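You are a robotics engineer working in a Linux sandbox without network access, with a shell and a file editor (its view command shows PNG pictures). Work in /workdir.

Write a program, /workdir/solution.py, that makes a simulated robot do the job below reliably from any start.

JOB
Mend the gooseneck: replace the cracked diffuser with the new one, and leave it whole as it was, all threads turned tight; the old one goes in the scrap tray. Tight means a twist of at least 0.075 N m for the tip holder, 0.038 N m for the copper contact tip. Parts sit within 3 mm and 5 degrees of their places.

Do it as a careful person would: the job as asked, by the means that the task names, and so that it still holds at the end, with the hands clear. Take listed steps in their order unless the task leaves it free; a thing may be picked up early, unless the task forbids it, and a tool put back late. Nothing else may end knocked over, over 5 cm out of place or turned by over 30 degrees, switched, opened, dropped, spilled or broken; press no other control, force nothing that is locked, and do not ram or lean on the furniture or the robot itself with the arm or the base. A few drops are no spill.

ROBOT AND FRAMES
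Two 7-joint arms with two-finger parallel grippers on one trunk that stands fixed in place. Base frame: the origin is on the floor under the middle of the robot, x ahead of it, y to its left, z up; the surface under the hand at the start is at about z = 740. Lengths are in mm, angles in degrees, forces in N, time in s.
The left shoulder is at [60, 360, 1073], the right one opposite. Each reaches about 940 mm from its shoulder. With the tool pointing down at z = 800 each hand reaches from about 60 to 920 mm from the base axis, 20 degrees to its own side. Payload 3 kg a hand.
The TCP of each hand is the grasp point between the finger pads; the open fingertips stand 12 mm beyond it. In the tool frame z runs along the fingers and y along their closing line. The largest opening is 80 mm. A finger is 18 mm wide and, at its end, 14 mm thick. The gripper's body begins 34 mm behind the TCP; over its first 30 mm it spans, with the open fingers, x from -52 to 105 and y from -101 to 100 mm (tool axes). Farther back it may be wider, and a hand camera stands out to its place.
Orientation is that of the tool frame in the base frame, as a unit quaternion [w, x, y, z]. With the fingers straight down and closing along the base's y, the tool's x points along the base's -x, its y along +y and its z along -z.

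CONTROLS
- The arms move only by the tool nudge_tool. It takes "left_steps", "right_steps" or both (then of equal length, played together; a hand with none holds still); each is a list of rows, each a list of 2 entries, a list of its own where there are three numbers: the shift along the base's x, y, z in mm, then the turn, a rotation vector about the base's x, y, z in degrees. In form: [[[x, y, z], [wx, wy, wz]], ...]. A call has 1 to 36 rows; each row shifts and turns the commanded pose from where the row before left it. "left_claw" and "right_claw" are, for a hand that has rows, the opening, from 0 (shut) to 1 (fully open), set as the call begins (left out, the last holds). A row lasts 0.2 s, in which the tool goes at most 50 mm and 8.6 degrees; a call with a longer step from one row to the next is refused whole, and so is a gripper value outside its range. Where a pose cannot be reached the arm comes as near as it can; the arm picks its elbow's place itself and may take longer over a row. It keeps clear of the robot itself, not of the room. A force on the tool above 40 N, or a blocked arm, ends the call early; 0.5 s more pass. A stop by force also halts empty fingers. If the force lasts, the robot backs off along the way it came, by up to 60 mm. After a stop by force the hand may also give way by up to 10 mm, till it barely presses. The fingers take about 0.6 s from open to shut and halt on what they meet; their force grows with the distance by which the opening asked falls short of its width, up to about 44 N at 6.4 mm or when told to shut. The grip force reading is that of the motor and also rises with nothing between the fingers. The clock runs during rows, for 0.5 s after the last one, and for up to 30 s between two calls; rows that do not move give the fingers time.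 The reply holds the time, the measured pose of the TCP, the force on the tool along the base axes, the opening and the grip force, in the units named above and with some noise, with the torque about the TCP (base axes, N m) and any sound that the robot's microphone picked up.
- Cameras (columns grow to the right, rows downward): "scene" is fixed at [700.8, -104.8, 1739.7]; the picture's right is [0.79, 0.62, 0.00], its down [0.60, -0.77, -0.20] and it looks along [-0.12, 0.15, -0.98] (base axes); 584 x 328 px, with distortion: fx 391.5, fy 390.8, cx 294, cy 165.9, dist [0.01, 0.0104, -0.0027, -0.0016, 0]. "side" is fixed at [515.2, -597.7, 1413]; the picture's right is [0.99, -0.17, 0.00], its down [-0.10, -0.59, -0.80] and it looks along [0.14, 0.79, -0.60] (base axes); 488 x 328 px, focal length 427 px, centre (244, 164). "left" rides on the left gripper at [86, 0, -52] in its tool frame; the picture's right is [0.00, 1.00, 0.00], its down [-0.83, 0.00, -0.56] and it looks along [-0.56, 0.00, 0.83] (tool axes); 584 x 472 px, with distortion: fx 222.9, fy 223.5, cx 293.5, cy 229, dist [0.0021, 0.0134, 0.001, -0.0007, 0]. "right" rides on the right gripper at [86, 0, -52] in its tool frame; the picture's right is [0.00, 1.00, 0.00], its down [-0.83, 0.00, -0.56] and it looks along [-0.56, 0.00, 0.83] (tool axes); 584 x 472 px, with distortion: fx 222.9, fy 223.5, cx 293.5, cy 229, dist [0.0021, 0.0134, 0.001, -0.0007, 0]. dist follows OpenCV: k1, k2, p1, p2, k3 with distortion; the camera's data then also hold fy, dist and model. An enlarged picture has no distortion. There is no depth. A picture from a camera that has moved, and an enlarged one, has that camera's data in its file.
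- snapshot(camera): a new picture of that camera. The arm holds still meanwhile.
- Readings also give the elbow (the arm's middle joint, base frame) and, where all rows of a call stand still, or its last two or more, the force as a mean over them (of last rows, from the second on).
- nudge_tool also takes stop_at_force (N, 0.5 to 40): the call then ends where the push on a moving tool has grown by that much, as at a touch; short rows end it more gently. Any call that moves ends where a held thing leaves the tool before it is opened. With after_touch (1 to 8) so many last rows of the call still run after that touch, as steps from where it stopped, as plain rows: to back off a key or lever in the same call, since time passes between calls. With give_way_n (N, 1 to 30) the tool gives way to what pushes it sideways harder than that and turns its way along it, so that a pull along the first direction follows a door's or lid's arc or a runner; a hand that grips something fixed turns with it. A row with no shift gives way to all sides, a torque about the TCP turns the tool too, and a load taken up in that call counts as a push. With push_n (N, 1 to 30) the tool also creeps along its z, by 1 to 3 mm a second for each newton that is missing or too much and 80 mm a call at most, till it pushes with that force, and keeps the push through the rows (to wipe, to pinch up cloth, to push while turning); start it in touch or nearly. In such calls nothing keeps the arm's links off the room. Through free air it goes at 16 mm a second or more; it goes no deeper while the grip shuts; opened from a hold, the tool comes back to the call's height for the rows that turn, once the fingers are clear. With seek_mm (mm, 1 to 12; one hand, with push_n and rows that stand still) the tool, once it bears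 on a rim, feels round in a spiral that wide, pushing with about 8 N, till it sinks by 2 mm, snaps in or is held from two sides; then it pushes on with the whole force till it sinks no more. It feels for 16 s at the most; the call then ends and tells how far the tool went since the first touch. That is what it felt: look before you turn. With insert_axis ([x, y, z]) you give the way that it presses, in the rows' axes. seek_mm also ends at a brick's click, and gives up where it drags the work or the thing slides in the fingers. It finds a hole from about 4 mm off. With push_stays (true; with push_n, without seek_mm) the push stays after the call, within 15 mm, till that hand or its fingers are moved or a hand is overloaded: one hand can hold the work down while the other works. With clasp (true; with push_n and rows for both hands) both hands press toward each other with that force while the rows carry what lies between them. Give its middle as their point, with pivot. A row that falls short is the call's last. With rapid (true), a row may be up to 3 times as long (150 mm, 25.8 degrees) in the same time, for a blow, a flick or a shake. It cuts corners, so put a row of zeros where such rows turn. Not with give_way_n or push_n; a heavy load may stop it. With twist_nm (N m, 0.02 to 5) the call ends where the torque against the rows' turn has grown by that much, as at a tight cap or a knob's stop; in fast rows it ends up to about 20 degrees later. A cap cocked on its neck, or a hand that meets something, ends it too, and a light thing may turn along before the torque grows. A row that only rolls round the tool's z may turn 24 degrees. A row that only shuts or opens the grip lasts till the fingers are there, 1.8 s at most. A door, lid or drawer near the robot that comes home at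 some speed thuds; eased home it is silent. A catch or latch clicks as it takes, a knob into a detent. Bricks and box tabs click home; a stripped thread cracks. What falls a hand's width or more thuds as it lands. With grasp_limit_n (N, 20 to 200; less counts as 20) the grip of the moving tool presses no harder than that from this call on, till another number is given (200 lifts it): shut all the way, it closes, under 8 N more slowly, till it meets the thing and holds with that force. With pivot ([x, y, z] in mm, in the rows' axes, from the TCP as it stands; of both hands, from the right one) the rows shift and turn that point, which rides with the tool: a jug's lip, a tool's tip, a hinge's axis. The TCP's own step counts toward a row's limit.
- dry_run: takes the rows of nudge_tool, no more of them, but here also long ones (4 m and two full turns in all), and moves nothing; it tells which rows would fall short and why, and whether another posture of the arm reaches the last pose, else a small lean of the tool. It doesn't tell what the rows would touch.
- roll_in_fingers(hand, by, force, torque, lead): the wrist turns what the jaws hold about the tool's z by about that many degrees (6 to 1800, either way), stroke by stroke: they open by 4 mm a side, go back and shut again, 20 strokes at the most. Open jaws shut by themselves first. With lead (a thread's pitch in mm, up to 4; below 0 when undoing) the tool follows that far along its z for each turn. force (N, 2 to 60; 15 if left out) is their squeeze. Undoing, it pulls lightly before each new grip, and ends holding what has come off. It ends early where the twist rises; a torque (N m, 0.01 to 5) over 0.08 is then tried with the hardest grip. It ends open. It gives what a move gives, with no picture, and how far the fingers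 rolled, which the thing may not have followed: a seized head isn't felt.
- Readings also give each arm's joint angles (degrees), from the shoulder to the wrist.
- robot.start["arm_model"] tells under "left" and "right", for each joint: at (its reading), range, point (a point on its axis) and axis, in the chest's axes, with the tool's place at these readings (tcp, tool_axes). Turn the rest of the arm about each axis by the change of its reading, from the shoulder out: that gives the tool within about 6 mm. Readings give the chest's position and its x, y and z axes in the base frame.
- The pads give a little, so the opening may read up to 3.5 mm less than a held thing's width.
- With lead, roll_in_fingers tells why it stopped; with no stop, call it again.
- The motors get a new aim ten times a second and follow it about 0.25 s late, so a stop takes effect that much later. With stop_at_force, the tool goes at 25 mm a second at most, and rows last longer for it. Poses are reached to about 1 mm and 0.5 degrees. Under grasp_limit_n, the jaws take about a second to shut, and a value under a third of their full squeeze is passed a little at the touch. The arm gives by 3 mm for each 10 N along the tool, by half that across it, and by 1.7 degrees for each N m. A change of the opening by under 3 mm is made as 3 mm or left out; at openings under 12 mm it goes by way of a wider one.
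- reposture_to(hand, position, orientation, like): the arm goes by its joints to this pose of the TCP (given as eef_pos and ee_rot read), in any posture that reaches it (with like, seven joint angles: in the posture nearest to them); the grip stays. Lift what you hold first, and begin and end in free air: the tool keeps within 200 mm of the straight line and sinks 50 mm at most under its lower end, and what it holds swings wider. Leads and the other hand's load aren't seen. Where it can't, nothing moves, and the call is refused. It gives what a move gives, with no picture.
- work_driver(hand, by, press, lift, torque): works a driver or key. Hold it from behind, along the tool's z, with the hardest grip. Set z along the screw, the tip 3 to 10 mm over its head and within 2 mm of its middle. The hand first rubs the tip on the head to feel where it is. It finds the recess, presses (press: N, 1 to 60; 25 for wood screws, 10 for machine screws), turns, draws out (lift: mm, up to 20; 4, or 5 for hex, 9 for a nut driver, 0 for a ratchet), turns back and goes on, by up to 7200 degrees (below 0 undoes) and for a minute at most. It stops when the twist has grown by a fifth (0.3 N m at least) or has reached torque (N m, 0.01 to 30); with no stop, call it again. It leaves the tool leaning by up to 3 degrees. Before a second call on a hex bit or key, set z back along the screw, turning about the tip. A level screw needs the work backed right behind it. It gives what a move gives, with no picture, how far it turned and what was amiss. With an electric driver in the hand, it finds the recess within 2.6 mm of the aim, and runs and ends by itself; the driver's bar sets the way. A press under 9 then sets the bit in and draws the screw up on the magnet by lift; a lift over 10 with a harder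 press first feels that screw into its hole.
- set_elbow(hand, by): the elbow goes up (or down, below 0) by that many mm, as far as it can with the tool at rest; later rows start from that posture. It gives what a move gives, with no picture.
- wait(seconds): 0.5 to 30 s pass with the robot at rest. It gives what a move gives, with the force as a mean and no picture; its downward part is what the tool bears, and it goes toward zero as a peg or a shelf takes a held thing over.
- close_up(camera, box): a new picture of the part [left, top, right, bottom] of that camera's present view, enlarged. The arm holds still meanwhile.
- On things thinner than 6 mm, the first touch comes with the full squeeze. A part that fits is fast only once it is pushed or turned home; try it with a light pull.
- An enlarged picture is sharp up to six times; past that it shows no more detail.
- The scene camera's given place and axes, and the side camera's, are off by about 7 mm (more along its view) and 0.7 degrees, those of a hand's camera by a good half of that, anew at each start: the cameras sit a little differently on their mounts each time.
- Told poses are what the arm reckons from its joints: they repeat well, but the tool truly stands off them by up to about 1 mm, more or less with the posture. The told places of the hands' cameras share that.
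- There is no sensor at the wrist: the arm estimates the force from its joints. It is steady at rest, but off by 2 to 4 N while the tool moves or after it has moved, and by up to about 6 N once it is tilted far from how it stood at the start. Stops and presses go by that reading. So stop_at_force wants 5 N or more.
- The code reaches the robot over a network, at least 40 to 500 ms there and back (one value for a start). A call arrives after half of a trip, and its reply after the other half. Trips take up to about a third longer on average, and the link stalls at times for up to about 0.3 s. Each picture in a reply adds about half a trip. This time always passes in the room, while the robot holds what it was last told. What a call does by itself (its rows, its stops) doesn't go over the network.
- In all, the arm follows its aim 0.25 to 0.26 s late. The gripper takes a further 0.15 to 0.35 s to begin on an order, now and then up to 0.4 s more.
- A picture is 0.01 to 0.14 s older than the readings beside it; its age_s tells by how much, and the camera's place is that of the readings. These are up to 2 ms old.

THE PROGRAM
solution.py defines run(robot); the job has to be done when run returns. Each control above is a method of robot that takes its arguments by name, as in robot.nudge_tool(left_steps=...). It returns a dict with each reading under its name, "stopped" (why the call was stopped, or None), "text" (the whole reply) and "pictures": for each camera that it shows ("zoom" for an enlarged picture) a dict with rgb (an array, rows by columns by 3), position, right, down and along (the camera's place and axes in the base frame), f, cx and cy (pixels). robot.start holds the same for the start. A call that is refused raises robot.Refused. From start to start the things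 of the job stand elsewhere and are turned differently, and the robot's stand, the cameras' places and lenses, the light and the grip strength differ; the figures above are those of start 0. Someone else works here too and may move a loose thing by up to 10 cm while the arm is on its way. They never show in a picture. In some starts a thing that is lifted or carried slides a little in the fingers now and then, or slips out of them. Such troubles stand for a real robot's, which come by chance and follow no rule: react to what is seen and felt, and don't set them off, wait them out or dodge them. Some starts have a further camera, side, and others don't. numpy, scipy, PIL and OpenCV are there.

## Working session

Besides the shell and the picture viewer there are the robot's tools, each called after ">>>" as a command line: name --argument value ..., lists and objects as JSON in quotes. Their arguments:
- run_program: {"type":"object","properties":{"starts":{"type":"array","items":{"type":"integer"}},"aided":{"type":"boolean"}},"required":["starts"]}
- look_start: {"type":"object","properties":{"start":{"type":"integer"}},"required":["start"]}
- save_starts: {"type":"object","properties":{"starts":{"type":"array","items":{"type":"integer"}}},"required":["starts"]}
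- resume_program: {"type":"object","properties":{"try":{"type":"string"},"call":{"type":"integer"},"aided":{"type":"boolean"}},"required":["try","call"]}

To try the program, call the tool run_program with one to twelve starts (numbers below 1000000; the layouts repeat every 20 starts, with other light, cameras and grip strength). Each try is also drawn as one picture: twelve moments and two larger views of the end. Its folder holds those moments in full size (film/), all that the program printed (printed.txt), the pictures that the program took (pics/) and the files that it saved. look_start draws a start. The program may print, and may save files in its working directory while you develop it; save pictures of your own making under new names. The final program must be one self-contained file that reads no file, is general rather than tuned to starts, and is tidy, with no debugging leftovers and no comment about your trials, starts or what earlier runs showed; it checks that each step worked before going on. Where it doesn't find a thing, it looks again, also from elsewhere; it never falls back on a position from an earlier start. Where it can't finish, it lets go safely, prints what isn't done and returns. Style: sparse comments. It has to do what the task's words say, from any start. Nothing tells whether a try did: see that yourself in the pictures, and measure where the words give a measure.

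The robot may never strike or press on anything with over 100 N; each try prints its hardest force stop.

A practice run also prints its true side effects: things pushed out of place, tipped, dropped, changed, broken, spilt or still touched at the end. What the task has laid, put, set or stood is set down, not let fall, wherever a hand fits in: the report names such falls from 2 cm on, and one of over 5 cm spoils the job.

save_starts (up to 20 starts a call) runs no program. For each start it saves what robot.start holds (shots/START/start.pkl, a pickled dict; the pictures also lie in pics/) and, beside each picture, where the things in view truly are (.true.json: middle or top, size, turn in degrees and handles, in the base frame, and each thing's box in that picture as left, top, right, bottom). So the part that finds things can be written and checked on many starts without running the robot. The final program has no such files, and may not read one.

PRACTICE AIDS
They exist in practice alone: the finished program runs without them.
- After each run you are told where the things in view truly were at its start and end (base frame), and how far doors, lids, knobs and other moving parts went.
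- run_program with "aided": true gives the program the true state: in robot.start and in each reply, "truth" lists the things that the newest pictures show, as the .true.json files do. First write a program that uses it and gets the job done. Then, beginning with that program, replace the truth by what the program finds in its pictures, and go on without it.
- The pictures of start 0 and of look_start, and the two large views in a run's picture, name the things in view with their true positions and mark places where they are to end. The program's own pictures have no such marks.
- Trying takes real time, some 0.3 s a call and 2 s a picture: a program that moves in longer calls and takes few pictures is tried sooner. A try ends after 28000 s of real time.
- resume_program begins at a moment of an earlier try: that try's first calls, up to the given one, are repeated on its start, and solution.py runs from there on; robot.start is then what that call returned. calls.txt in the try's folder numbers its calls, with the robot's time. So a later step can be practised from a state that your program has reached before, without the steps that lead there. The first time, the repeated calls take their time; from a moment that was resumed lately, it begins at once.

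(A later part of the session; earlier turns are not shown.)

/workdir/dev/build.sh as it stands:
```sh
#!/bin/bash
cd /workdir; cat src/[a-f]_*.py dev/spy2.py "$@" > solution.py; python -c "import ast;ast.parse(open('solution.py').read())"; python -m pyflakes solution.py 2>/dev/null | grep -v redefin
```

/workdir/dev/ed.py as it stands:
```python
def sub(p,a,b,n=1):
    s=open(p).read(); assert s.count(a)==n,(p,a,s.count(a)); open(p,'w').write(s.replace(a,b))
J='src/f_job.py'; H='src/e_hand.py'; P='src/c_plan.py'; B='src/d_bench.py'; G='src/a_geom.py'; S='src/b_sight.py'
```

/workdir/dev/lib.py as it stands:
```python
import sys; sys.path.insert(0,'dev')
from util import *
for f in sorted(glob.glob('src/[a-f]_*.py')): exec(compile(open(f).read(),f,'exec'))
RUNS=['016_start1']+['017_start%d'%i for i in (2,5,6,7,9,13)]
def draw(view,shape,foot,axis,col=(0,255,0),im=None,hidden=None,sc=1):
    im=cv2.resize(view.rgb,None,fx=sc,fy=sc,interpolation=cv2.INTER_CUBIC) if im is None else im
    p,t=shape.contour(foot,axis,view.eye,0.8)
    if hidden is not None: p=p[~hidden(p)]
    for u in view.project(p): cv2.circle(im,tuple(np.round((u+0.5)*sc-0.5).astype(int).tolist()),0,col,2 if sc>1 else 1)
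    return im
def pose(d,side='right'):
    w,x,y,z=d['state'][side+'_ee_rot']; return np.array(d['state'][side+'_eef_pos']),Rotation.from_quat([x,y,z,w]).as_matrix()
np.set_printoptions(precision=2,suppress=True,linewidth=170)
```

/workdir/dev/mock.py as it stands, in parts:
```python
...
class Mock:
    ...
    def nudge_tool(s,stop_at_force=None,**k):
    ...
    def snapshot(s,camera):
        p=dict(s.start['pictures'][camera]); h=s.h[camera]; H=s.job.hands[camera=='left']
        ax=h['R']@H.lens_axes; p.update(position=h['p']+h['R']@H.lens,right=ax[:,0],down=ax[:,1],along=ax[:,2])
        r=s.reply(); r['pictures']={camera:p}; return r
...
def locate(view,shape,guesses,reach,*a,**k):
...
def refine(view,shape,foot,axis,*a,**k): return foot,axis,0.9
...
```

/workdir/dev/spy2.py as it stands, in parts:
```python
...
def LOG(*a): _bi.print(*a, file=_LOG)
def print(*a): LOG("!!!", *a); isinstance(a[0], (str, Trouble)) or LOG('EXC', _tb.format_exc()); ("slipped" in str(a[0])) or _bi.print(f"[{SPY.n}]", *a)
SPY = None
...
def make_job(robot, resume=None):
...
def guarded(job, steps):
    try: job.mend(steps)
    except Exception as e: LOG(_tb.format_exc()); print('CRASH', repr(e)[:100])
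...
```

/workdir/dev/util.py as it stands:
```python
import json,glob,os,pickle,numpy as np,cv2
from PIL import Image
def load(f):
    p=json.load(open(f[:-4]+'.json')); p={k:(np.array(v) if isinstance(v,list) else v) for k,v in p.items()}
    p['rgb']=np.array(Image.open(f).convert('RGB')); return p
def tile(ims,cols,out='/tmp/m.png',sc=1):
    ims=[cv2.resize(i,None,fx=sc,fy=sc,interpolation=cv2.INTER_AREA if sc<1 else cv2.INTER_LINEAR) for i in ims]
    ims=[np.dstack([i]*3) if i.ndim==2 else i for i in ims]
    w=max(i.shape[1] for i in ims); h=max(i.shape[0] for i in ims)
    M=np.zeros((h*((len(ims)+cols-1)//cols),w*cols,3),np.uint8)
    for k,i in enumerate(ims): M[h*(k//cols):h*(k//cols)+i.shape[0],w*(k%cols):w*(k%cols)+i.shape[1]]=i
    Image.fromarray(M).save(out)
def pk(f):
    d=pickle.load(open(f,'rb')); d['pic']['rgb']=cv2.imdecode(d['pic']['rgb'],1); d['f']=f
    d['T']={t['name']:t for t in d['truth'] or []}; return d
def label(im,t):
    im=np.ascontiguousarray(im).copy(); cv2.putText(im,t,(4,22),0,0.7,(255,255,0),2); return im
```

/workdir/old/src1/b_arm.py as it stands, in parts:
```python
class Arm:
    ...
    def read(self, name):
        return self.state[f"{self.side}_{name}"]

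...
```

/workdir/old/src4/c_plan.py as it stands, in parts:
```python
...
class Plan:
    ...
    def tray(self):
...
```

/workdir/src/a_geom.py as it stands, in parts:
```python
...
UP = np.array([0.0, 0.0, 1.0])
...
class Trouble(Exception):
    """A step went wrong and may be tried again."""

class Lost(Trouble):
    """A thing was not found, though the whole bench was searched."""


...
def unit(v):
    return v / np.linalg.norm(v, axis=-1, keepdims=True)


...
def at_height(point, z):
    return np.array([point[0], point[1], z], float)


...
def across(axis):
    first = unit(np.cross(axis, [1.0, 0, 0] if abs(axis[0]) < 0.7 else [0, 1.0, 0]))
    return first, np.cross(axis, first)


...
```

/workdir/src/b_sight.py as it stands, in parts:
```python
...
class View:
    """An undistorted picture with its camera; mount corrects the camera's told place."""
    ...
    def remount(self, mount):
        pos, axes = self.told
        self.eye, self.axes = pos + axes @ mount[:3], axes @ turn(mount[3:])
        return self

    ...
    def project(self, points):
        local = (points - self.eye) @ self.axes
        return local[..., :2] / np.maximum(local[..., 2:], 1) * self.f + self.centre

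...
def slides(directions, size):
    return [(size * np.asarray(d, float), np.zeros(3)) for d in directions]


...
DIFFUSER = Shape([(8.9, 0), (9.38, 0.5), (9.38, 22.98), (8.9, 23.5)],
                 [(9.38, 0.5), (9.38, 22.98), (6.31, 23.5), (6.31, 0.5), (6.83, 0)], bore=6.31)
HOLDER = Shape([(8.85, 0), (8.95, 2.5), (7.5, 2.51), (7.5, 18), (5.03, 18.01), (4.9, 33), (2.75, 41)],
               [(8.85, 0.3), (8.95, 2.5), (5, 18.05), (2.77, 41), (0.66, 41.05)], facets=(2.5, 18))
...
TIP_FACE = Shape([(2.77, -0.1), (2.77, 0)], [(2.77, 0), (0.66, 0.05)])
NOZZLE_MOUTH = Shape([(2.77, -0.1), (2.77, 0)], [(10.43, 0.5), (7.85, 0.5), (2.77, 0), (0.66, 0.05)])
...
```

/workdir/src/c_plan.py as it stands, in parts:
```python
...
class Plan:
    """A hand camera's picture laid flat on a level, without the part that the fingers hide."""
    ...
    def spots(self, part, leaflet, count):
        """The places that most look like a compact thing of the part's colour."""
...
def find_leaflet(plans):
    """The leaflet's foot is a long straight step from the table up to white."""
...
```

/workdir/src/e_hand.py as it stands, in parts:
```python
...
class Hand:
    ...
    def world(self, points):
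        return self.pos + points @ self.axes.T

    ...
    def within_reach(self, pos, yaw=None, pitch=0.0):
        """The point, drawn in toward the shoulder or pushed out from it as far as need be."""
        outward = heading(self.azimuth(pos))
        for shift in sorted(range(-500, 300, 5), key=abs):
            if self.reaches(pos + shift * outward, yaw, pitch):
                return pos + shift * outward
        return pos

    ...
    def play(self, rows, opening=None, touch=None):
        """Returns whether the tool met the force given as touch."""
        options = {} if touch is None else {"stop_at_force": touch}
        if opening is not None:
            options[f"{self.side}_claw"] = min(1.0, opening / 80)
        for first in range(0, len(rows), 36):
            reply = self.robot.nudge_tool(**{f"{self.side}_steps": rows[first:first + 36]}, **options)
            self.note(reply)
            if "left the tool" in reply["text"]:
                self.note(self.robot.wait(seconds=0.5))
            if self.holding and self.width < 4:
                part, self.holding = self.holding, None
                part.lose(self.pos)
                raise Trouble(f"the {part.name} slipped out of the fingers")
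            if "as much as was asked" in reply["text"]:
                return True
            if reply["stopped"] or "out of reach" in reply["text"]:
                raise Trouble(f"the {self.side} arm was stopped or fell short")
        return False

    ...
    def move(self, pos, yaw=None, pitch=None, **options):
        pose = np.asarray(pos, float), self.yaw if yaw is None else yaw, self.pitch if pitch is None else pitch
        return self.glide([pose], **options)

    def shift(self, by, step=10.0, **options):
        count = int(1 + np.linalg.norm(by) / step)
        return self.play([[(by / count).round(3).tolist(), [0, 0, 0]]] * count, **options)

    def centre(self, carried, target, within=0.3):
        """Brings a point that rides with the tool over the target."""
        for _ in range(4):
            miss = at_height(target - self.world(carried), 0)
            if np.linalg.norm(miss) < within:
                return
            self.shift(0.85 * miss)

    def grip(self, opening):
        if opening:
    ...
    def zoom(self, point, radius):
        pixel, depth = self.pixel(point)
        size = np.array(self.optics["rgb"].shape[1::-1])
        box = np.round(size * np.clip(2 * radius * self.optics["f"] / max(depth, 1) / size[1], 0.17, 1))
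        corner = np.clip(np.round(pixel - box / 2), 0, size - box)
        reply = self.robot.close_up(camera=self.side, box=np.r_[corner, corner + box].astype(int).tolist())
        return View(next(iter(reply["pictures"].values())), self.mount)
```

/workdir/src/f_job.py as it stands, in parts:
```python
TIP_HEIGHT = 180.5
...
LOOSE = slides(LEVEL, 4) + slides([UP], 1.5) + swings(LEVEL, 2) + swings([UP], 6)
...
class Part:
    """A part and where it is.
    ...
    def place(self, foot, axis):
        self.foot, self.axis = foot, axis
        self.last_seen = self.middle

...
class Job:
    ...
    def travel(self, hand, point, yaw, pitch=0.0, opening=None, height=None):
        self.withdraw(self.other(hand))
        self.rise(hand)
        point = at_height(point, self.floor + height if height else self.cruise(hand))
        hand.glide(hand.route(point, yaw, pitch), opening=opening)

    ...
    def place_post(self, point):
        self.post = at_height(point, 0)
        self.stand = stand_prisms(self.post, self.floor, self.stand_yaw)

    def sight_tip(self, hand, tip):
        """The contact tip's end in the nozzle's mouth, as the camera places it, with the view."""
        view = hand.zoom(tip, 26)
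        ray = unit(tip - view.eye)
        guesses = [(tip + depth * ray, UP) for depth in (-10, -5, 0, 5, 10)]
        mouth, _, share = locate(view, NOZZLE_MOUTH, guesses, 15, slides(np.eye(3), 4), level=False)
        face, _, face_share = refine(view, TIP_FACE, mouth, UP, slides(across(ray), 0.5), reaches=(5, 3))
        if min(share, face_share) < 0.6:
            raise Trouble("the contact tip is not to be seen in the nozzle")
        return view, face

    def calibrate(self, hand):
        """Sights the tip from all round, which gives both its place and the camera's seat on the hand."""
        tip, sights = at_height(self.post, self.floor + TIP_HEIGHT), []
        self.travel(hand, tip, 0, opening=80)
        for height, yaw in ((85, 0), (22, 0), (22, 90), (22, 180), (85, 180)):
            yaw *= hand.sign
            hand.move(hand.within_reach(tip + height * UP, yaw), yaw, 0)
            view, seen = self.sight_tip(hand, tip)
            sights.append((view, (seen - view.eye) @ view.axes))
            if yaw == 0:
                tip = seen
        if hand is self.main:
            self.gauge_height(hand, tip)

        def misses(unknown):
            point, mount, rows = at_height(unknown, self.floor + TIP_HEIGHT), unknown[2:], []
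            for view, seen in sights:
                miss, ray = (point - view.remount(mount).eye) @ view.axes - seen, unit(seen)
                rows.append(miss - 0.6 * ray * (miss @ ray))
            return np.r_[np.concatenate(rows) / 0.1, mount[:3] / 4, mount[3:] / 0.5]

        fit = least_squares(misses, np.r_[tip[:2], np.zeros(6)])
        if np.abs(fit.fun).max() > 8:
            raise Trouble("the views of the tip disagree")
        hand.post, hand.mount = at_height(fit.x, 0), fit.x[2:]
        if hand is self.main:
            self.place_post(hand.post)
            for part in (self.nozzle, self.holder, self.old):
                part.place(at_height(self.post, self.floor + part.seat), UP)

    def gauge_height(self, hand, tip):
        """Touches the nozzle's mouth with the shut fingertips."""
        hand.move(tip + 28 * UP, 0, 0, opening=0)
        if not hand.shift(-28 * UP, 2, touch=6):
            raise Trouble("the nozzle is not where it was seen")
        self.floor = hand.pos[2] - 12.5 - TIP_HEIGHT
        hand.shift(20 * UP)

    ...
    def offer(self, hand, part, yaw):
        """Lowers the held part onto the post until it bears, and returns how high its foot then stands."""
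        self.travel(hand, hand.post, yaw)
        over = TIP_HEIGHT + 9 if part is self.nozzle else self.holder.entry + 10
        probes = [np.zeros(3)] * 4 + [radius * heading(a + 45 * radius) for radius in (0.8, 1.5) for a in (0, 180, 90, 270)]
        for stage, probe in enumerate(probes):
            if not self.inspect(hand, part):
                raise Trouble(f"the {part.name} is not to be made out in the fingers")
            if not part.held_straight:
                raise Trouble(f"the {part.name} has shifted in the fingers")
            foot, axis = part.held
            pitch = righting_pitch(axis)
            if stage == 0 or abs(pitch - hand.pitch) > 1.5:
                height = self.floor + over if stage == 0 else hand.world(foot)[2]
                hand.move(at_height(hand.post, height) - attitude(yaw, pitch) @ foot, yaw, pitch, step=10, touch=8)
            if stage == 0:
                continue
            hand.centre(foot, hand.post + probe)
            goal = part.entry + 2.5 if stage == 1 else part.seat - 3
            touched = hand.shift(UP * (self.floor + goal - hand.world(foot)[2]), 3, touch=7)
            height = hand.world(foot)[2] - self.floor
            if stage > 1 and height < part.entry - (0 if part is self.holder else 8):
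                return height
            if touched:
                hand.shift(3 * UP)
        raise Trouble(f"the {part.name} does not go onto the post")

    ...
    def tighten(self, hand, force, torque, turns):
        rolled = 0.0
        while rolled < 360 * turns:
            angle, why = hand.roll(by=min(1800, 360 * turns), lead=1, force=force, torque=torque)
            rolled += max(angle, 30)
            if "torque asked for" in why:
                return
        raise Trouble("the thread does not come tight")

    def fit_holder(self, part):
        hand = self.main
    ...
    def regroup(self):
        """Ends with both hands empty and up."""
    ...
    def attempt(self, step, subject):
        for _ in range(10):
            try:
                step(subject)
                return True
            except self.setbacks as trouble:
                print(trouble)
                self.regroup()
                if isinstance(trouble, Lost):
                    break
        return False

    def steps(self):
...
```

View /tmp/m.png

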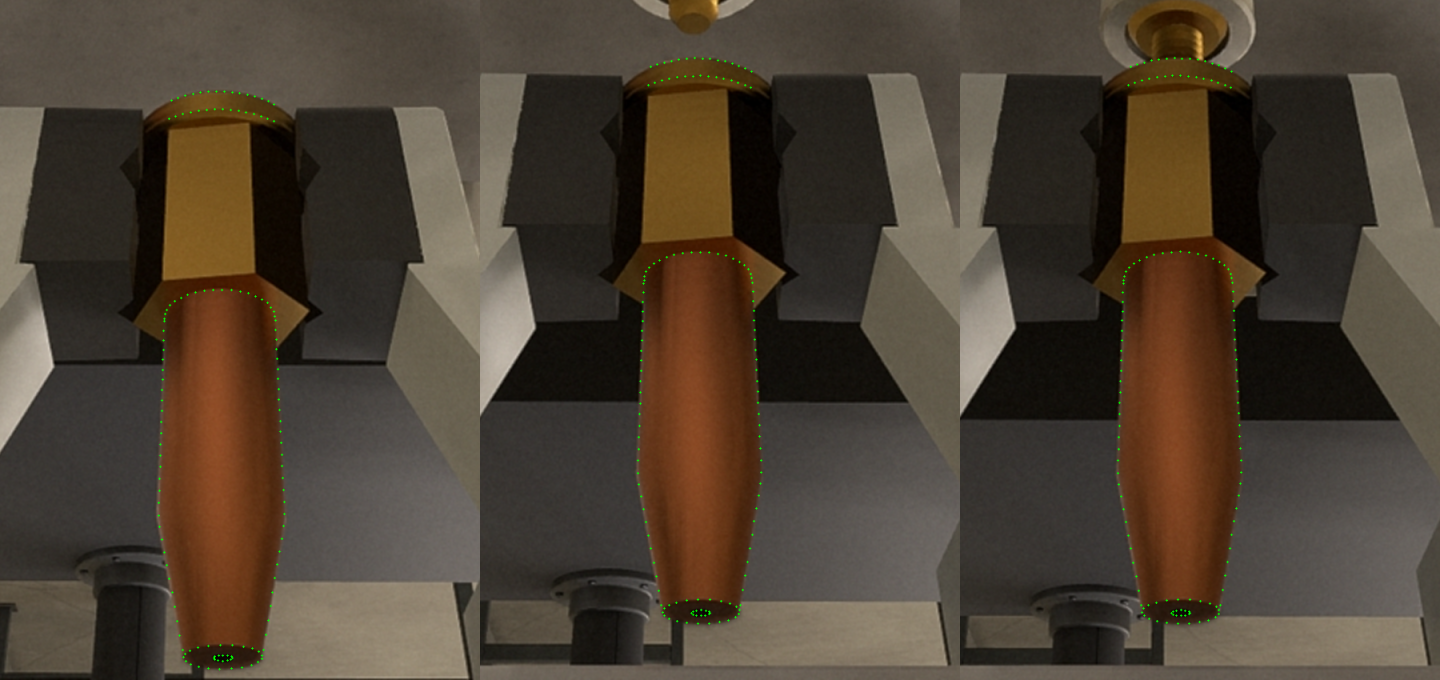

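```bash
cd /workdir && for p in "tip holder" "new diffuser" nozzle; do grep -h "OFFER $p" runs/0[234]*/log.txt | awk '{printf "%.1f\n",$NF}' | sort -n | tr '\n' ' '; echo; echo; done
cat > solution.py <<'EOF'
import numpy as np, pickle
def run(robot):
    rng = np.random.default_rng(0); out = []
    r = robot.nudge_tool(right_steps=[[[0, 0, 5], [0, 0, 0]]] * 3); out.append(([0, 0, 15], 3, r['right_eef_pos'], r['right_joint angles']))
    for k in range(150):
        a = rng.uniform(0, 2 * np.pi); s = rng.choice([0, 0.1, 0.2, 0.4, 0.7, 1, 1.5, 2.5]); d = [round(s * np.cos(a), 3), round(s * np.sin(a), 3), 0]
        n = 1
        if k % 10 == 8: d = [0, 0, 6]; n = 2
        if k % 10 == 9: d = [0, 0, -6]; n = 2
        r = robot.nudge_tool(right_steps=[[[x / n for x in d], [0, 0, 0]]] * n, **({'stop_at_force': 7} if n == 2 else {})); out.append((d, n, r['right_eef_pos'], r['right_joint angles']))
    pickle.dump(out, open('steps.pk', 'wb'))
EOF
```

```text
142.1 142.4 142.4 142.4 142.6 142.7 142.7 142.7 142.7 142.8 142.8 142.8 142.8 142.9 142.9 142.9 142.9 142.9 142.9 142.9 142.9 142.9 142.9 143.0 143.0 143.0 143.0 143.0 143.1 143.1 143.1 143.1 143.1 143.1 143.1 143.1 143.1 143.1 143.1 143.1 143.1 143.1 143.2 143.2 143.2 143.3 143.3 143.3 143.3 143.3 143.4 143.4 143.4 143.4 143.4 143.4 143.4 143.5 143.7 144.6 144.8 144.9 144.9 145.0 145.1 145.4 145.4 145.5 

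114.0 114.0 114.0 114.1 114.2 114.3 114.3 114.4 114.4 114.4 114.5 114.5 114.5 114.5 114.5 114.5 114.5 114.5 114.5 114.5 114.6 114.6 114.6 114.6 114.6 114.6 114.6 114.6 114.6 114.6 114.6 114.6 114.7 114.7 114.7 114.7 114.7 114.7 114.7 114.7 114.7 114.7 114.8 114.8 114.8 114.8 114.8 114.8 114.8 114.8 114.8 114.9 114.9 114.9 114.9 114.9 114.9 114.9 114.9 115.0 115.0 115.0 115.0 115.0 115.1 115.1 115.1 115.2 115.3 115.3 

100.7 101.0 101.3 101.3 101.3 101.3 101.4 101.4 101.4 101.4 101.5 101.5 101.6 101.7 101.9 102.0 102.0 102.0 102.0 102.1 102.1 102.1 102.1 102.2 102.4 102.5 102.8 103.1 105.8 106.0 106.0 106.1 106.1 106.1 106.1 106.1 106.2 106.2 106.3 106.3 106.4 106.4 106.4 106.4 106.5 106.5 106.6 106.6 106.6 106.6 106.7 106.7 106.7 106.8 107.0 107.1 107.1 107.1 107.3 107.4 107.5 107.9 108.0 108.9 113.0 114.5 
```

>>> resume_program --try "038_start100" --call 180

```text
start 100: the program ran to its end; ended at 527 s after 151 calls; force stops 0; side effects: tn holder is still touched; picture: runs/045_start100/film.png
truly, at the start (base frame, mm): new diffuser middle [707.0, -142.0, 752.0], turned 175.0 degrees; copper contact tip middle [660.0, -60.0, 906.0], turned -90.0 degrees; copper gas nozzle middle [660.0, -60.0, 879.0], turned -90.0 degrees; scrap tray inside top [680.0, 210.0, 744.0], turned -90.0 degrees; scrap tray middle [680.0, 210.0, 755.0], turned -90.0 degrees
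truly, at the end (base frame, mm): new diffuser middle [660.0, -60.0, 867.0], turned 78.0 degrees; tip holder middle [668.0, -63.0, 913.0], turned -111.0 degrees; copper contact tip middle [668.0, -63.0, 931.0], turned -111.0 degrees; copper gas nozzle middle [584.0, -261.0, 782.0], turned -80.0 degrees; cracked diffuser middle [679.0, 209.0, 756.0], turned -90.0 degrees; scrap tray inside top [680.0, 210.0, 744.0], turned -90.0 degrees; gooseneck leaflet middle [943.0, 47.0, 873.0], turned -86.0 degrees; scrap tray middle [680.0, 210.0, 755.0], turned -90.0 degrees; spare parts carton middle [840.0, -390.0, 755.0], turned -98.0 degrees
```

```bash
cd /workdir && python - <<'EOF'
import pickle,numpy as np
np.set_printoptions(precision=2,suppress=True)
o=pickle.load(open('runs/045_start100/steps.pk','rb'))
C=np.cumsum([x[0] for x in o],0); P=np.array([x[2] for x in o]); E=P-C; E-=E.mean(0)
for k in range(1,45): print(np.array(o[k][0]), P[k]-P[k-1], E[k])
print(E.std(0), np.abs(E).max(0))
D=np.array([x[0] for x in o],float)
for s in (0,0.1,0.2,0.4,0.7,1,1.5,2.5):
    i=[k for k in range(1,len(o)) if abs(np.linalg.norm(D[k])-s)<0.01]
    dd=np.array([P[k]-P[k-1]-D[k] for k in i]); u=np.array([D[k]/max(s,1e-9) for k in i])
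    print(s,len(i),'err rms',np.sqrt((dd**2).mean(0)),'along',(dd*u).sum(1).mean().round(2),'E along',(E[i]*u).sum(1).mean().round(2))
i=[k for k in range(1,len(o)) if D[k][2]==-6]; print(np.array([P[k]-P[k-1]-D[k] for k in i]), E[i])
EOF
```

```text
[-0.46 -0.53  0.  ] [-0.1  0.1 -0.2] [ 0.09  0.47 -0.46]
[0.19 0.05 0.  ] [ 0.  -0.1  0.1] [-0.1   0.32 -0.36]
[0.1  0.01 0.  ] [0.  0.1 0. ] [-0.2   0.41 -0.36]
[ 1.28 -0.78  0.  ] [ 1.3 -0.9  0.1] [-0.18  0.29 -0.26]
[-1.96 -1.55  0.  ] [-1.2 -2.   0.4] [ 0.58 -0.15  0.14]
[-0.96 -0.27  0.  ] [-1.1  0.3 -0.2] [ 0.44  0.42 -0.06]
[ 0.18 -0.08  0.  ] [-0.1  0.  -0.2] [ 0.16  0.5  -0.26]
[1.5  0.03 0.  ] [ 1.3 -0.5 -0.3] [-0.04 -0.03 -0.56]
[0 0 6] [-0.4 -0.1  6.1] [-0.44 -0.13 -0.46]
[ 0  0 -6] [ 0.4  0.3 -5.1] [-0.04  0.17  0.44]
[0. 0. 0.] [-0.1 -0.1 -0.1] [-0.14  0.07  0.34]
[-1.45 -0.39  0.  ] [-0.7 -0.6 -0.3] [ 0.61 -0.14  0.04]
[-0.12  0.38  0.  ] [-0.6  1.2  0. ] [0.13 0.67 0.04]
[0.39 0.07 0.  ] [ 0.1 -0.1  0. ] [-0.17  0.5   0.04]
[0. 0. 0.] [0. 0. 0.] [-0.17  0.5   0.04]
[-0.6 -0.8  0. ] [-0.4 -1.4 -0.1] [ 0.04 -0.1  -0.06]
[-1.12 -0.99  0.  ] [-1.1 -0.4 -0.1] [ 0.06  0.5  -0.16]
[ 0.4  -0.01  0.  ] [0.  0.1 0. ] [-0.34  0.6  -0.16]
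[0 0 6] [ 0.4 -1.1  6. ] [ 0.06 -0.5  -0.16]
[ 0  0 -6] [ 0.1  0.3 -5.2] [ 0.16 -0.2   0.64]
[-0.38 -0.93  0.  ] [ 0.  -0.1 -0.2] [0.54 0.63 0.44]
[0.26 0.3  0.  ] [0.  0.  0.1] [0.27 0.33 0.54]
[-0.27 -1.48  0.  ] [-0.3 -1.6 -0.2] [0.24 0.21 0.34]
[-0.26  0.65  0.  ] [0.  0.1 0. ] [ 0.5  -0.34  0.34]
[-1.    0.09  0.  ] [-1.6  0.5 -0.3] [-0.11  0.07  0.04]
[ 2.29 -1.01  0.  ] [ 2.9 -1.   0. ] [0.51 0.07 0.04]
[-0.63  0.78  0.  ] [-0.4  0.8 -0.1] [ 0.73  0.1  -0.06]
[-0.3   0.63  0.  ] [-1.2  0.3 -0.2] [-0.16 -0.23 -0.26]
[0 0 6] [0.4 0.4 5.9] [ 0.24  0.17 -0.36]
[ 0  0 -6] [ 0.4 -0.2 -5.2] [ 0.64 -0.03  0.44]
[ 0.15 -0.13  0.  ] [ 0.  -0.1 -0.2] [ 0.48 -0.01  0.24]
[-0.07 -0.07  0.  ] [0.  0.  0.1] [0.56 0.06 0.34]
[0.35 0.2  0.  ] [0. 0. 0.] [ 0.21 -0.14  0.34]
[ 0.35 -1.46  0.  ] [ 0.5 -0.8 -0.3] [0.36 0.52 0.04]
[0.1 1.5 0. ] [-0.3  0.6 -0.1] [-0.04 -0.38 -0.06]
[2.33 0.9  0.  ] [ 2.8  1.5 -0.1] [ 0.43  0.22 -0.16]
[-0.36  0.6   0.  ] [-0.7  0.7 -0.1] [ 0.09  0.32 -0.26]
[-0.1   0.03  0.  ] [ 0.  -0.1  0. ] [ 0.19  0.19 -0.26]
[0 0 6] [ 0.  -0.2  5.9] [ 0.19 -0.01 -0.36]
[ 0  0 -6] [ 0.2  0.2 -5.4] [0.39 0.19 0.24]
[-2.06  1.41  0.  ] [-2.6  1.5  0. ] [-0.15  0.28  0.24]
[0.08 0.05 0.  ] [ 0.1 -0.1  0. ] [-0.13  0.13  0.24]
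[-2.19 -1.21  0.  ] [-2.  -0.8 -0.4] [ 0.06  0.54 -0.16]
[-0.09 -0.18  0.  ] [0.  0.2 0. ] [ 0.15  0.91 -0.16]
[0.31 0.33 0.3 ] [0.81 0.97 0.66]
0 10 err rms [0.08 0.07 0.08] along 0.0 E along 0.0
0.1 14 err rms [0.08 0.09 0.1 ] along -0.09 E along -0.13
0.2 14 err rms [0.15 0.17 0.12] along -0.21 E along -0.23
0.4 16 err rms [0.36 0.32 0.17] along -0.23 E along -0.14
0.7 15 err rms [0.55 0.51 0.24] along -0.36 E along -0.23
1 17 err rms [0.4  0.43 0.43] along 0.15 E along 0.01
1.5 15 err rms [0.44 0.57 0.24] along -0.28 E along -0.14
2.5 19 err rms [0.51 0.38 0.39] along -0.11 E along -0.12
[[ 0.4  0.3  0.9]
 [ 0.1  0.3  0.8]
 [ 0.4 -0.2  0.8]
 [ 0.2  0.2  0.6]
 [ 0.   0.1 -0.1]
 [ 0.  -0.1  0.4]
 [-0.1  0.3 -0.5]
 [ 0.   0.4  0.4]
 [-0.2 -0.1 -0.7]
 [ 0.   0.2  0.5]
 [-0.3  0.3 -0.6]
 [-0.2  0.3  0.7]
 [-0.2  0.1 -0.2]
 [-0.1  0.  -0.8]
 [ 0.2  0.   0. ]] [[-0.04  0.17  0.44]
 [ 0.16 -0.2   0.64]
 [ 0.64 -0.03  0.44]
 [ 0.39  0.19  0.24]
 [-0.01 -0.07  0.04]
 [ 0.16 -0.14  0.54]
 [-0.37 -0.14 -0.16]
 [-0.06 -0.1   0.34]
 [-0.14  0.25 -0.26]
 [-0.25 -0.13  0.24]
 [-0.35  0.12 -0.36]
 [-0.15 -0.08  0.64]
 [ 0.07 -0.1  -0.16]
 [-0.56 -0.06 -0.26]
 [-0.14 -0.14 -0.26]]
```

```bash
cd /workdir && cat > dev/t_100b.py <<'EOF'
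exec(open('dev/lib.py').read())
mount=np.array([-1.33,-2.42,2.19,0.84,0.16,0.06])
v=View(load('runs/038_start100/pics/191_zoom.png'),mount)
f,a,s=locate(v,HOLDER,[(np.array([510,-110,740.4]),UP)],25,LOOSE,tries=5); print(f,a,s)
v=View(load('runs/038_start100/pics/195_zoom.png'),mount)
for f0 in (f, f-2*UP, f+2*UP):
    print(locate(v,HOLDER,[(f0,UP)],8,LOOSE), v.told[0])
EOF
python dev/t_100b.py; grep -h "REC tip holder True.*tilt [01]$" runs/03[0-3]*/log.txt | awk '{for(i=1;i<=NF;i++) if($i=="foot_h" && $(i+1)<20) print $(i+1)}' | python -c "
import sys,numpy as np; a=np.array([float(x) for x in sys.stdin]); print(len(a),a.mean(),a.std(),np.sort(a)[:8],np.sort(a)[-8:])"
cat > solution.py <<'EOF'
def run(robot):
    s = robot.start
    print(s['right_eef_pos'], s['right_grip_width'], s['text'][-200:])
    p = robot.snapshot(camera='right')
    print([(t['name'], t['centre'], t['yaw'], t['tilt']) for t in p['truth'] if 'holder' in t['name']])
EOF
```

```text
[ 507.28 -110.27  740.8 ] [0.01 0.   1.  ] 0.9130458322860919
(array([ 509.08, -109.92,  739.94]), array([0.01, 0.  , 1.  ]), 0.9379468989926897) [ 432.6 -152.9  861.4]
(array([ 509.16, -109.87,  739.77]), array([0.01, 0.  , 1.  ]), 0.9370424423107392) [ 432.6 -152.9  861.4]
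(array([ 508.98, -109.97,  740.13]), array([0., 0., 1.]), 0.9324837591817584) [ 432.6 -152.9  861.4]
190 0.31526315789473686 0.4044862683382938 [-0.7 -0.7 -0.6 -0.6 -0.5 -0.4 -0.4 -0.4] [0.9 0.9 0.9 0.9 0.9 1.  1.2 1.2]
```

>>> resume_program --try "038_start100" --call 171 --aided true

```text
start 100: the program ran to its end; ended at 368 s after 1 calls; force stops 0; side effects: tn holder is still touched; picture: runs/046_start100/film.png
truly, at the start (base frame, mm): new diffuser middle [707.0, -142.0, 752.0], turned 175.0 degrees; copper contact tip middle [660.0, -60.0, 906.0], turned -90.0 degrees; copper gas nozzle middle [660.0, -60.0, 879.0], turned -90.0 degrees; scrap tray inside top [680.0, 210.0, 744.0], turned -90.0 degrees; scrap tray middle [680.0, 210.0, 755.0], turned -90.0 degrees
truly, at the end (base frame, mm): new diffuser middle [660.0, -60.0, 867.0], turned 78.0 degrees; tip holder middle [509.0, -110.0, 751.0], turned 99.0 degrees; copper contact tip middle [509.0, -110.0, 769.0], turned 99.0 degrees; copper gas nozzle middle [584.0, -261.0, 782.0], turned -80.0 degrees; cracked diffuser middle [679.0, 209.0, 756.0], turned -90.0 degrees; scrap tray inside top [680.0, 210.0, 744.0], turned -90.0 degrees; scrap tray middle [680.0, 210.0, 755.0], turned -90.0 degrees; spare parts carton middle [840.0, -390.0, 755.0], turned -98.0 degrees
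[508.5, -110.2, 755.0] 15.8 ight_elbow: [277.9, -278.1, 1302.2]
right joints allow a turn about the tool's z of: [160.0, -250.0]
chest position: [0.1, -0.0, 1073.1]
chest axes: [[1.0, 0.0, 0.0], [0.0, 1.0, 0.0], [0.0, 0.0, 1.0]]
[('tip holder', [509.0, -110.0, 751.0], 99.0, 0)]
```

```bash
cd /workdir && grep -h " roll " runs/*/log.txt | grep -o "stopped.*" | sort | uniq -c; python - <<'EOF'
import sys; sys.path.insert(0,'dev')
from ed import *
sub(G, '''class Lost(Trouble):''', '''class Slip(Trouble):
    """A part fell out of the fingers."""


class Lost(Trouble):''')
sub(H, 'raise Trouble(f"the {part.name} slipped out', 'raise Slip(f"the {part.name} slipped out')
sub(H, '''        for _ in range(4):
            miss = at_height(target - self.world(carried), 0)
            if np.linalg.norm(miss) < within:
                return
            self.shift(0.85 * miss)
''', '''        for _ in range(4):
            miss = at_height(target - self.world(carried), 0)
            if np.linalg.norm(miss) < within:
                return
            # The arm sticks and slips by half a millimetre, so small misses are only half made up.
            self.shift(miss * (0.9 if np.linalg.norm(miss) > 1 else 0.4))
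''')
sub(J, '''        for _ in range(10):
            try:
                step(subject)
                return True
            except self.setbacks as trouble:
                print(trouble)
                self.regroup()
                if isinstance(trouble, Lost):
                    break
        return False
''', '''        patience = 40
        while patience > 0:
            try:
                step(subject)
                return True
            except self.setbacks as trouble:
                print(trouble)
                self.regroup()
                patience -= {Slip: 1, Lost: patience}.get(type(trouble), 4)
        return False
''')
sub(J, '''            if "torque asked for" in why:
                return
''', '''            if "torque asked for" in why:
                return
            if "shut on nothing" in why:
                break
''')
sub(J, '''            if stage > 1 and height < part.entry - (0 if part is self.holder else 8):''', '''            if stage > 1 and height < part.entry - (1.4 if part is self.holder else 8):''')
old=open(J).read(); a=old.index('    def sight_tip('); b=old.index('    def gauge_height(')
new='''    def sight_tip(self, hand, tip):
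        """The contact tip's end in the nozzle's mouth, as the camera places it, with the view."""
        aim = tip
        for radius in (26, 55, 26):
            view = hand.zoom(aim, radius)
            ray = unit(aim - view.eye)
            guesses = [(aim + depth * ray, UP) for depth in (-15, -10, -5, 0, 5, 10, 15)]
            aim, _, share = locate(view, NOZZLE_MOUTH, guesses, radius - 12, slides(np.eye(3), 4), level=False, tries=4)
            face, _, face_share = refine(view, TIP_FACE, aim, UP, slides(across(ray), 0.5), reaches=(5, 3))
            if radius == 26:
                if min(share, face_share) > 0.6:
                    return view, face
                aim = tip
        raise Trouble("the contact tip is not to be seen in the nozzle")

    def calibrate(self, hand):
        """Sights the tip from all round, which gives both its place and the camera's seat on the hand."""
        tip, sights = at_height(self.post, self.floor + TIP_HEIGHT), []

        def misses(unknown):
            point, mount, rows = at_height(unknown, self.floor + TIP_HEIGHT), unknown[2:], []
            for view, seen in sights:
                miss, ray = (point - view.remount(mount).eye) @ view.axes - seen, unit(seen)
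                rows.append(miss - 0.6 * ray * (miss @ ray))
            return np.r_[np.concatenate(rows) / 0.1, mount[:3] / 4, mount[3:] / 0.5]

        def solve():
            fit = least_squares(misses, np.r_[tip[:2], np.zeros(6)])
            if np.abs(fit.fun).max() > 8:
                hand.mount = np.zeros(6)
                raise Trouble("the views of the tip disagree")
            hand.post, hand.mount = at_height(fit.x, 0), fit.x[2:]
            return at_height(hand.post, self.floor + TIP_HEIGHT)

        self.travel(hand, tip, 0, opening=80)
        for height, yaw in ((85, 0), (22, 0), (22, 90), (22, 180), (85, 180)):
            yaw *= hand.sign
            hand.move(hand.within_reach(tip + height * UP, yaw), yaw, 0)
            view, seen = self.sight_tip(hand, tip)
            sights.append((view, (seen - view.eye) @ view.axes))
            tip = solve()
        if hand is self.main:
            self.gauge_height(hand, tip)
            self.place_post(solve())
            for part in (self.nozzle, self.holder, self.old):
                part.place(at_height(self.post, self.floor + part.seat), UP)

'''
open(J,'w').write(old[:a]+new+old[b:])
EOF
sed -n '/def gauge_height/,/hand.shift(20/p' src/f_job.py
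```

```text
     88 stopped: it has come off its thread and is still held
    156 stopped: the twist at the wrist rose to the torque asked for
    def gauge_height(self, hand, tip):
        """Touches the nozzle's mouth with the shut fingertips."""
        hand.move(tip + 28 * UP, 0, 0, opening=0)
        if not hand.shift(-28 * UP, 2, touch=6):
            raise Trouble("the nozzle is not where it was seen")
        self.floor = hand.pos[2] - 12.5 - TIP_HEIGHT
        hand.shift(20 * UP)
```

```bash
cd /workdir && python - <<'EOF'
exec(open('dev/lib.py').read())
fs=sorted(glob.glob('runs/038_start109/pics/0[012]*_zoom.png'))[:15]
v=View(load('runs/038_start109/pics/003_right.png'))
print(v.project(np.array([531,-268,752.])), v.centre, v.f)
p=Plan(v,749.4); print(p.points[p.seen].reshape(-1,3).min(0))
tile([label(load(f)['rgb'],os.path.basename(f)[:-4]) for f in fs],5,sc=0.4)
class R: 
    start=None
part=Part("new diffuser", [(-0.7, -0.2, -0.25), (1.6, 0.14, 0.3)], shape=DIFFUSER, width=18.8, grip=16, side_grips=(18, 21, 13, 9), seat=115.5, entry=139, lean=20)
plans=[Plan(View(load(f'runs/038_start109/pics/{n}.png')),740) for n in ('003_right','004_left')]
lf=find_leaflet(plans); print(lf and (lf.centre,lf.yaw))
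print(p.spots(part,lf,16))
EOF
```

```text
[261.5   90.69] [293.5 229. ] 222.9
[ 429.  -900.   749.4]
(array([992.84,  75.  ,   0.  ]), np.float64(-1.0))
[[ 648.     9.   749.4]
 [ 684.    60.   749.4]
 [ 816.  -405.   749.4]
 [ 618.    57.   749.4]
 [ 849.  -405.   749.4]
 [ 624.   231.   749.4]
 [ 948.  -468.   749.4]
 [ 747.    51.   749.4]
 [ 834.   -21.   749.4]
 [ 522.  -285.   749.4]
 [ 516.  -177.   749.4]]
```

View /tmp/m.png

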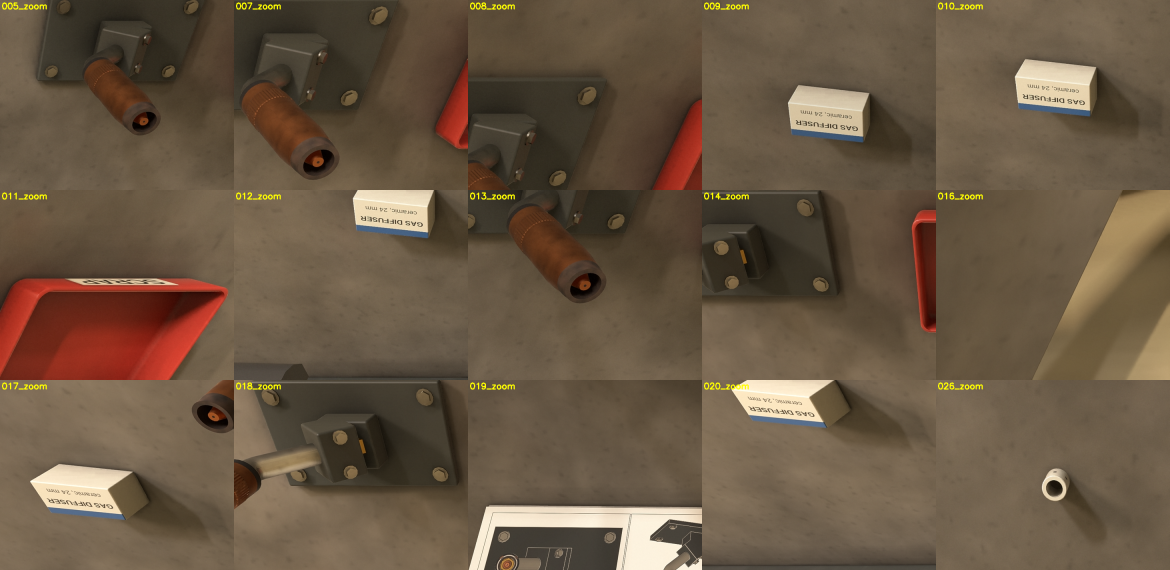

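```bash
cd /workdir && cat > dev/x7.py <<'EOF'
def run(robot):
    job = make_job(robot); guarded(job, job.steps()[:4])
    T = SPY.truth; p = np.array(T['copper gas nozzle']['centre'])
    LOG('RESULT', [(h.post - p)[:2] for h in job.hands], [h.mount[:3] for h in job.hands], round(job.floor, 1), job.new.foot is not None and (job.new.middle - T['new diffuser']['centre']), (job.tray.centre - T['scrap tray']['centre'])[:2], SPY.n)
EOF
dev/build.sh dev/x7.py 2>&1 | tail -1
```

```text
(no output)
```

>>> run_program --starts '[109,101,200,201,202,203,204,205,206,207,208,209]' --aided true

```text
start 109: the program ran to its end; ended at 76 s after 54 calls; force stops 0; side effects: none; picture: runs/047_start109/film.png
truly, at the start (base frame, mm): new diffuser middle [531.0, -268.0, 752.0], turned 61.0 degrees; copper contact tip middle [660.0, -60.0, 906.0], turned -90.0 degrees; copper gas nozzle middle [660.0, -60.0, 879.0], turned -90.0 degrees; scrap tray inside top [680.0, 210.0, 744.0], turned -90.0 degrees; scrap tray middle [680.0, 210.0, 755.0], turned -90.0 degrees
truly, at the end (base frame, mm): new diffuser middle [531.0, -268.0, 752.0], turned 61.0 degrees; copper contact tip middle [660.0, -60.0, 906.0], turned -90.0 degrees; copper gas nozzle middle [660.0, -60.0, 879.0], turned -90.0 degrees; scrap tray inside top [680.0, 210.0, 744.0], turned -90.0 degrees
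[54] The gooseneck is mended.

start 101: the program ran to its end; ended at 62 s after 37 calls; force stops 0; side effects: none; picture: runs/047_start101/film.png
truly, at the start (base frame, mm): new diffuser middle [685.0, -264.0, 752.0], turned 176.0 degrees; copper contact tip middle [710.0, -160.0, 906.0], turned -90.0 degrees; copper gas nozzle middle [710.0, -160.0, 879.0], turned -90.0 degrees; scrap tray inside top [730.0, 110.0, 744.0], turned -90.0 degrees; scrap tray middle [730.0, 110.0, 755.0], turned -90.0 degrees
truly, at the end (base frame, mm): new diffuser middle [685.0, -264.0, 752.0], turned 176.0 degrees; tip holder middle [710.0, -160.0, 888.0], turned -90.0 degrees; copper contact tip middle [710.0, -160.0, 906.0], turned -90.0 degrees; copper gas nozzle middle [710.0, -160.0, 879.0], turned -90.0 degrees; scrap tray inside top [730.0, 110.0, 744.0], turned -90.0 degrees
[37] The gooseneck is mended.

start 200: the program ran to its end; ended at 61 s after 37 calls; force stops 0; side effects: none; picture: runs/047_start200/film.png
truly, at the start (base frame, mm): new diffuser middle [707.0, -142.0, 752.0], turned 175.0 degrees; copper contact tip middle [660.0, -60.0, 906.0], turned -90.0 degrees; copper gas nozzle middle [660.0, -60.0, 879.0], turned -90.0 degrees; scrap tray inside top [680.0, 210.0, 744.0], turned -90.0 degrees; scrap tray middle [680.0, 210.0, 755.0], turned -90.0 degrees; spare parts carton middle [840.0, -390.0, 755.0], turned -98.0 degrees
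truly, at the end (base frame, mm): new diffuser middle [707.0, -142.0, 752.0], turned 175.0 degrees; copper contact tip middle [660.0, -60.0, 906.0], turned -90.0 degrees; copper gas nozzle middle [660.0, -60.0, 879.0], turned -90.0 degrees; scrap tray inside top [680.0, 210.0, 744.0], turned -90.0 degrees
[37] The gooseneck is mended.

start 201: the program ran to its end; ended at 63 s after 37 calls; force stops 0; side effects: none; picture: runs/047_start201/film.png
truly, at the start (base frame, mm): new diffuser middle [685.0, -264.0, 752.0], turned 176.0 degrees; copper contact tip middle [710.0, -160.0, 906.0], turned -90.0 degrees; copper gas nozzle middle [710.0, -160.0, 879.0], turned -90.0 degrees; scrap tray inside top [730.0, 110.0, 744.0], turned -90.0 degrees
truly, at the end (base frame, mm): new diffuser middle [685.0, -264.0, 752.0], turned 176.0 degrees; tip holder middle [710.0, -160.0, 888.0], turned -90.0 degrees; copper contact tip middle [710.0, -160.0, 906.0], turned -90.0 degrees; copper gas nozzle middle [710.0, -160.0, 879.0], turned -90.0 degrees; scrap tray inside top [730.0, 110.0, 744.0], turned -90.0 degrees
[37] The gooseneck is mended.

start 202: the program ran to its end; ended at 62 s after 37 calls; force stops 0; side effects: none; picture: runs/047_start202/film.png
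truly, at the start (base frame, mm): new diffuser middle [790.0, -61.0, 752.0], turned 135.0 degrees; copper contact tip middle [660.0, -60.0, 906.0], turned -90.0 degrees; copper gas nozzle middle [660.0, -60.0, 879.0], turned -90.0 degrees; scrap tray inside top [680.0, 210.0, 744.0], turned -90.0 degrees; scrap tray middle [680.0, 210.0, 755.0], turned -90.0 degrees
truly, at the end (base frame, mm): new diffuser middle [790.0, -61.0, 752.0], turned 135.0 degrees; copper contact tip middle [660.0, -60.0, 906.0], turned -90.0 degrees; copper gas nozzle middle [660.0, -60.0, 879.0], turned -90.0 degrees; scrap tray inside top [680.0, 210.0, 744.0], turned -90.0 degrees
[37] The gooseneck is mended.

start 203: the program ran to its end; ended at 60 s after 37 calls; force stops 0; side effects: none; picture: runs/047_start203/film.png
truly, at the start (base frame, mm): new diffuser middle [696.0, -171.0, 752.0], turned -63.0 degrees; copper contact tip middle [710.0, -10.0, 906.0], turned -90.0 degrees; copper gas nozzle middle [710.0, -10.0, 879.0], turned -90.0 degrees; scrap tray inside top [730.0, 260.0, 744.0], turned -90.0 degrees; scrap tray middle [730.0, 260.0, 755.0], turned -90.0 degrees
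truly, at the end (base frame, mm): new diffuser middle [696.0, -171.0, 752.0], turned -63.0 degrees; copper contact tip middle [710.0, -10.0, 906.0], turned -90.0 degrees; copper gas nozzle middle [710.0, -10.0, 879.0], turned -90.0 degrees; scrap tray inside top [730.0, 260.0, 744.0], turned -90.0 degrees
[37] The gooseneck is mended.

start 204: the program ran to its end; ended at 67 s after 37 calls; force stops 0; side effects: none; picture: runs/047_start204/film.png
truly, at the start (base frame, mm): new diffuser middle [801.0, -158.0, 752.0], turned -151.0 degrees; copper contact tip middle [660.0, -60.0, 906.0], turned -90.0 degrees; copper gas nozzle middle [660.0, -60.0, 879.0], turned -90.0 degrees; scrap tray inside top [680.0, 210.0, 744.0], turned -90.0 degrees; scrap tray middle [680.0, 210.0, 755.0], turned -90.0 degrees
truly, at the end (base frame, mm): new diffuser middle [801.0, -158.0, 752.0], turned -151.0 degrees; copper contact tip middle [660.0, -60.0, 906.0], turned -90.0 degrees; copper gas nozzle middle [660.0, -60.0, 879.0], turned -90.0 degrees; scrap tray inside top [680.0, 210.0, 744.0], turned -90.0 degrees
[37] The gooseneck is mended.

start 205: the program ran to its end; ended at 60 s after 37 calls; force stops 0; side effects: none; picture: runs/047_start205/film.png
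truly, at the start (base frame, mm): new diffuser middle [528.0, 10.0, 752.0], turned 157.0 degrees; copper gas nozzle middle [660.0, 40.0, 879.0], turned -90.0 degrees; scrap tray inside top [680.0, 310.0, 744.0], turned -90.0 degrees
truly, at the end (base frame, mm): new diffuser middle [528.0, 10.0, 752.0], turned 157.0 degrees; copper contact tip middle [660.0, 40.0, 906.0], turned -90.0 degrees; copper gas nozzle middle [660.0, 40.0, 879.0], turned -90.0 degrees; scrap tray inside top [680.0, 310.0, 744.0], turned -90.0 degrees
[37] The gooseneck is mended.

start 206: the program ran to its end; ended at 66 s after 37 calls; force stops 0; side effects: none; picture: runs/047_start206/film.png
truly, at the start (base frame, mm): new diffuser middle [804.0, -120.0, 752.0], turned -120.0 degrees; copper contact tip middle [660.0, -160.0, 906.0], turned -90.0 degrees; copper gas nozzle middle [660.0, -160.0, 879.0], turned -90.0 degrees; scrap tray inside top [680.0, 110.0, 744.0], turned -90.0 degrees
truly, at the end (base frame, mm): new diffuser middle [804.0, -120.0, 752.0], turned -120.0 degrees; copper contact tip middle [660.0, -160.0, 906.0], turned -90.0 degrees; copper gas nozzle middle [660.0, -160.0, 879.0], turned -90.0 degrees; scrap tray inside top [680.0, 110.0, 744.0], turned -90.0 degrees
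[37] The gooseneck is mended.

start 207: the program ran to its end; ended at 62 s after 37 calls; force stops 0; side effects: none; picture: runs/047_start207/film.png
truly, at the start (base frame, mm): new diffuser middle [710.0, -161.0, 752.0], turned 128.0 degrees; copper contact tip middle [660.0, -60.0, 906.0], turned -90.0 degrees; copper gas nozzle middle [660.0, -60.0, 879.0], turned -90.0 degrees; scrap tray inside top [680.0, 210.0, 744.0], turned -90.0 degrees; scrap tray middle [680.0, 210.0, 755.0], turned -90.0 degrees
truly, at the end (base frame, mm): new diffuser middle [710.0, -161.0, 752.0], turned 128.0 degrees; copper contact tip middle [660.0, -60.0, 906.0], turned -90.0 degrees; copper gas nozzle middle [660.0, -60.0, 879.0], turned -90.0 degrees; scrap tray inside top [680.0, 210.0, 744.0], turned -90.0 degrees
[37] The gooseneck is mended.

start 208: the program ran to its end; ended at 59 s after 37 calls; force stops 0; side effects: none; picture: runs/047_start208/film.png
truly, at the start (base frame, mm): new diffuser middle [805.0, -206.0, 752.0], turned 79.0 degrees; copper contact tip middle [660.0, -60.0, 906.0], turned -90.0 degrees; copper gas nozzle middle [660.0, -60.0, 879.0], turned -90.0 degrees; scrap tray inside top [680.0, 210.0, 744.0], turned -90.0 degrees; scrap tray middle [680.0, 210.0, 755.0], turned -90.0 degrees; gooseneck leaflet middle [929.0, 39.0, 873.0], turned -87.0 degrees
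truly, at the end (base frame, mm): new diffuser middle [805.0, -206.0, 752.0], turned 79.0 degrees; copper contact tip middle [660.0, -60.0, 906.0], turned -90.0 degrees; copper gas nozzle middle [660.0, -60.0, 879.0], turned -90.0 degrees; scrap tray inside top [680.0, 210.0, 744.0], turned -90.0 degrees
[37] The gooseneck is mended.

start 209: the program ran to its end; ended at 56 s after 39 calls; force stops 0; side effects: none; picture: runs/047_start209/film.png
truly, at the start (base frame, mm): new diffuser middle [531.0, -268.0, 752.0], turned 61.0 degrees; copper contact tip middle [660.0, -60.0, 906.0], turned -90.0 degrees; copper gas nozzle middle [660.0, -60.0, 879.0], turned -90.0 degrees; scrap tray inside top [680.0, 210.0, 744.0], turned -90.0 degrees; scrap tray middle [680.0, 210.0, 755.0], turned -90.0 degrees
truly, at the end (base frame, mm): new diffuser middle [531.0, -268.0, 752.0], turned 61.0 degrees; copper contact tip middle [660.0, -60.0, 906.0], turned -90.0 degrees; copper gas nozzle middle [660.0, -60.0, 879.0], turned -90.0 degrees; scrap tray inside top [680.0, 210.0, 744.0], turned -90.0 degrees
[39] The gooseneck is mended.
```

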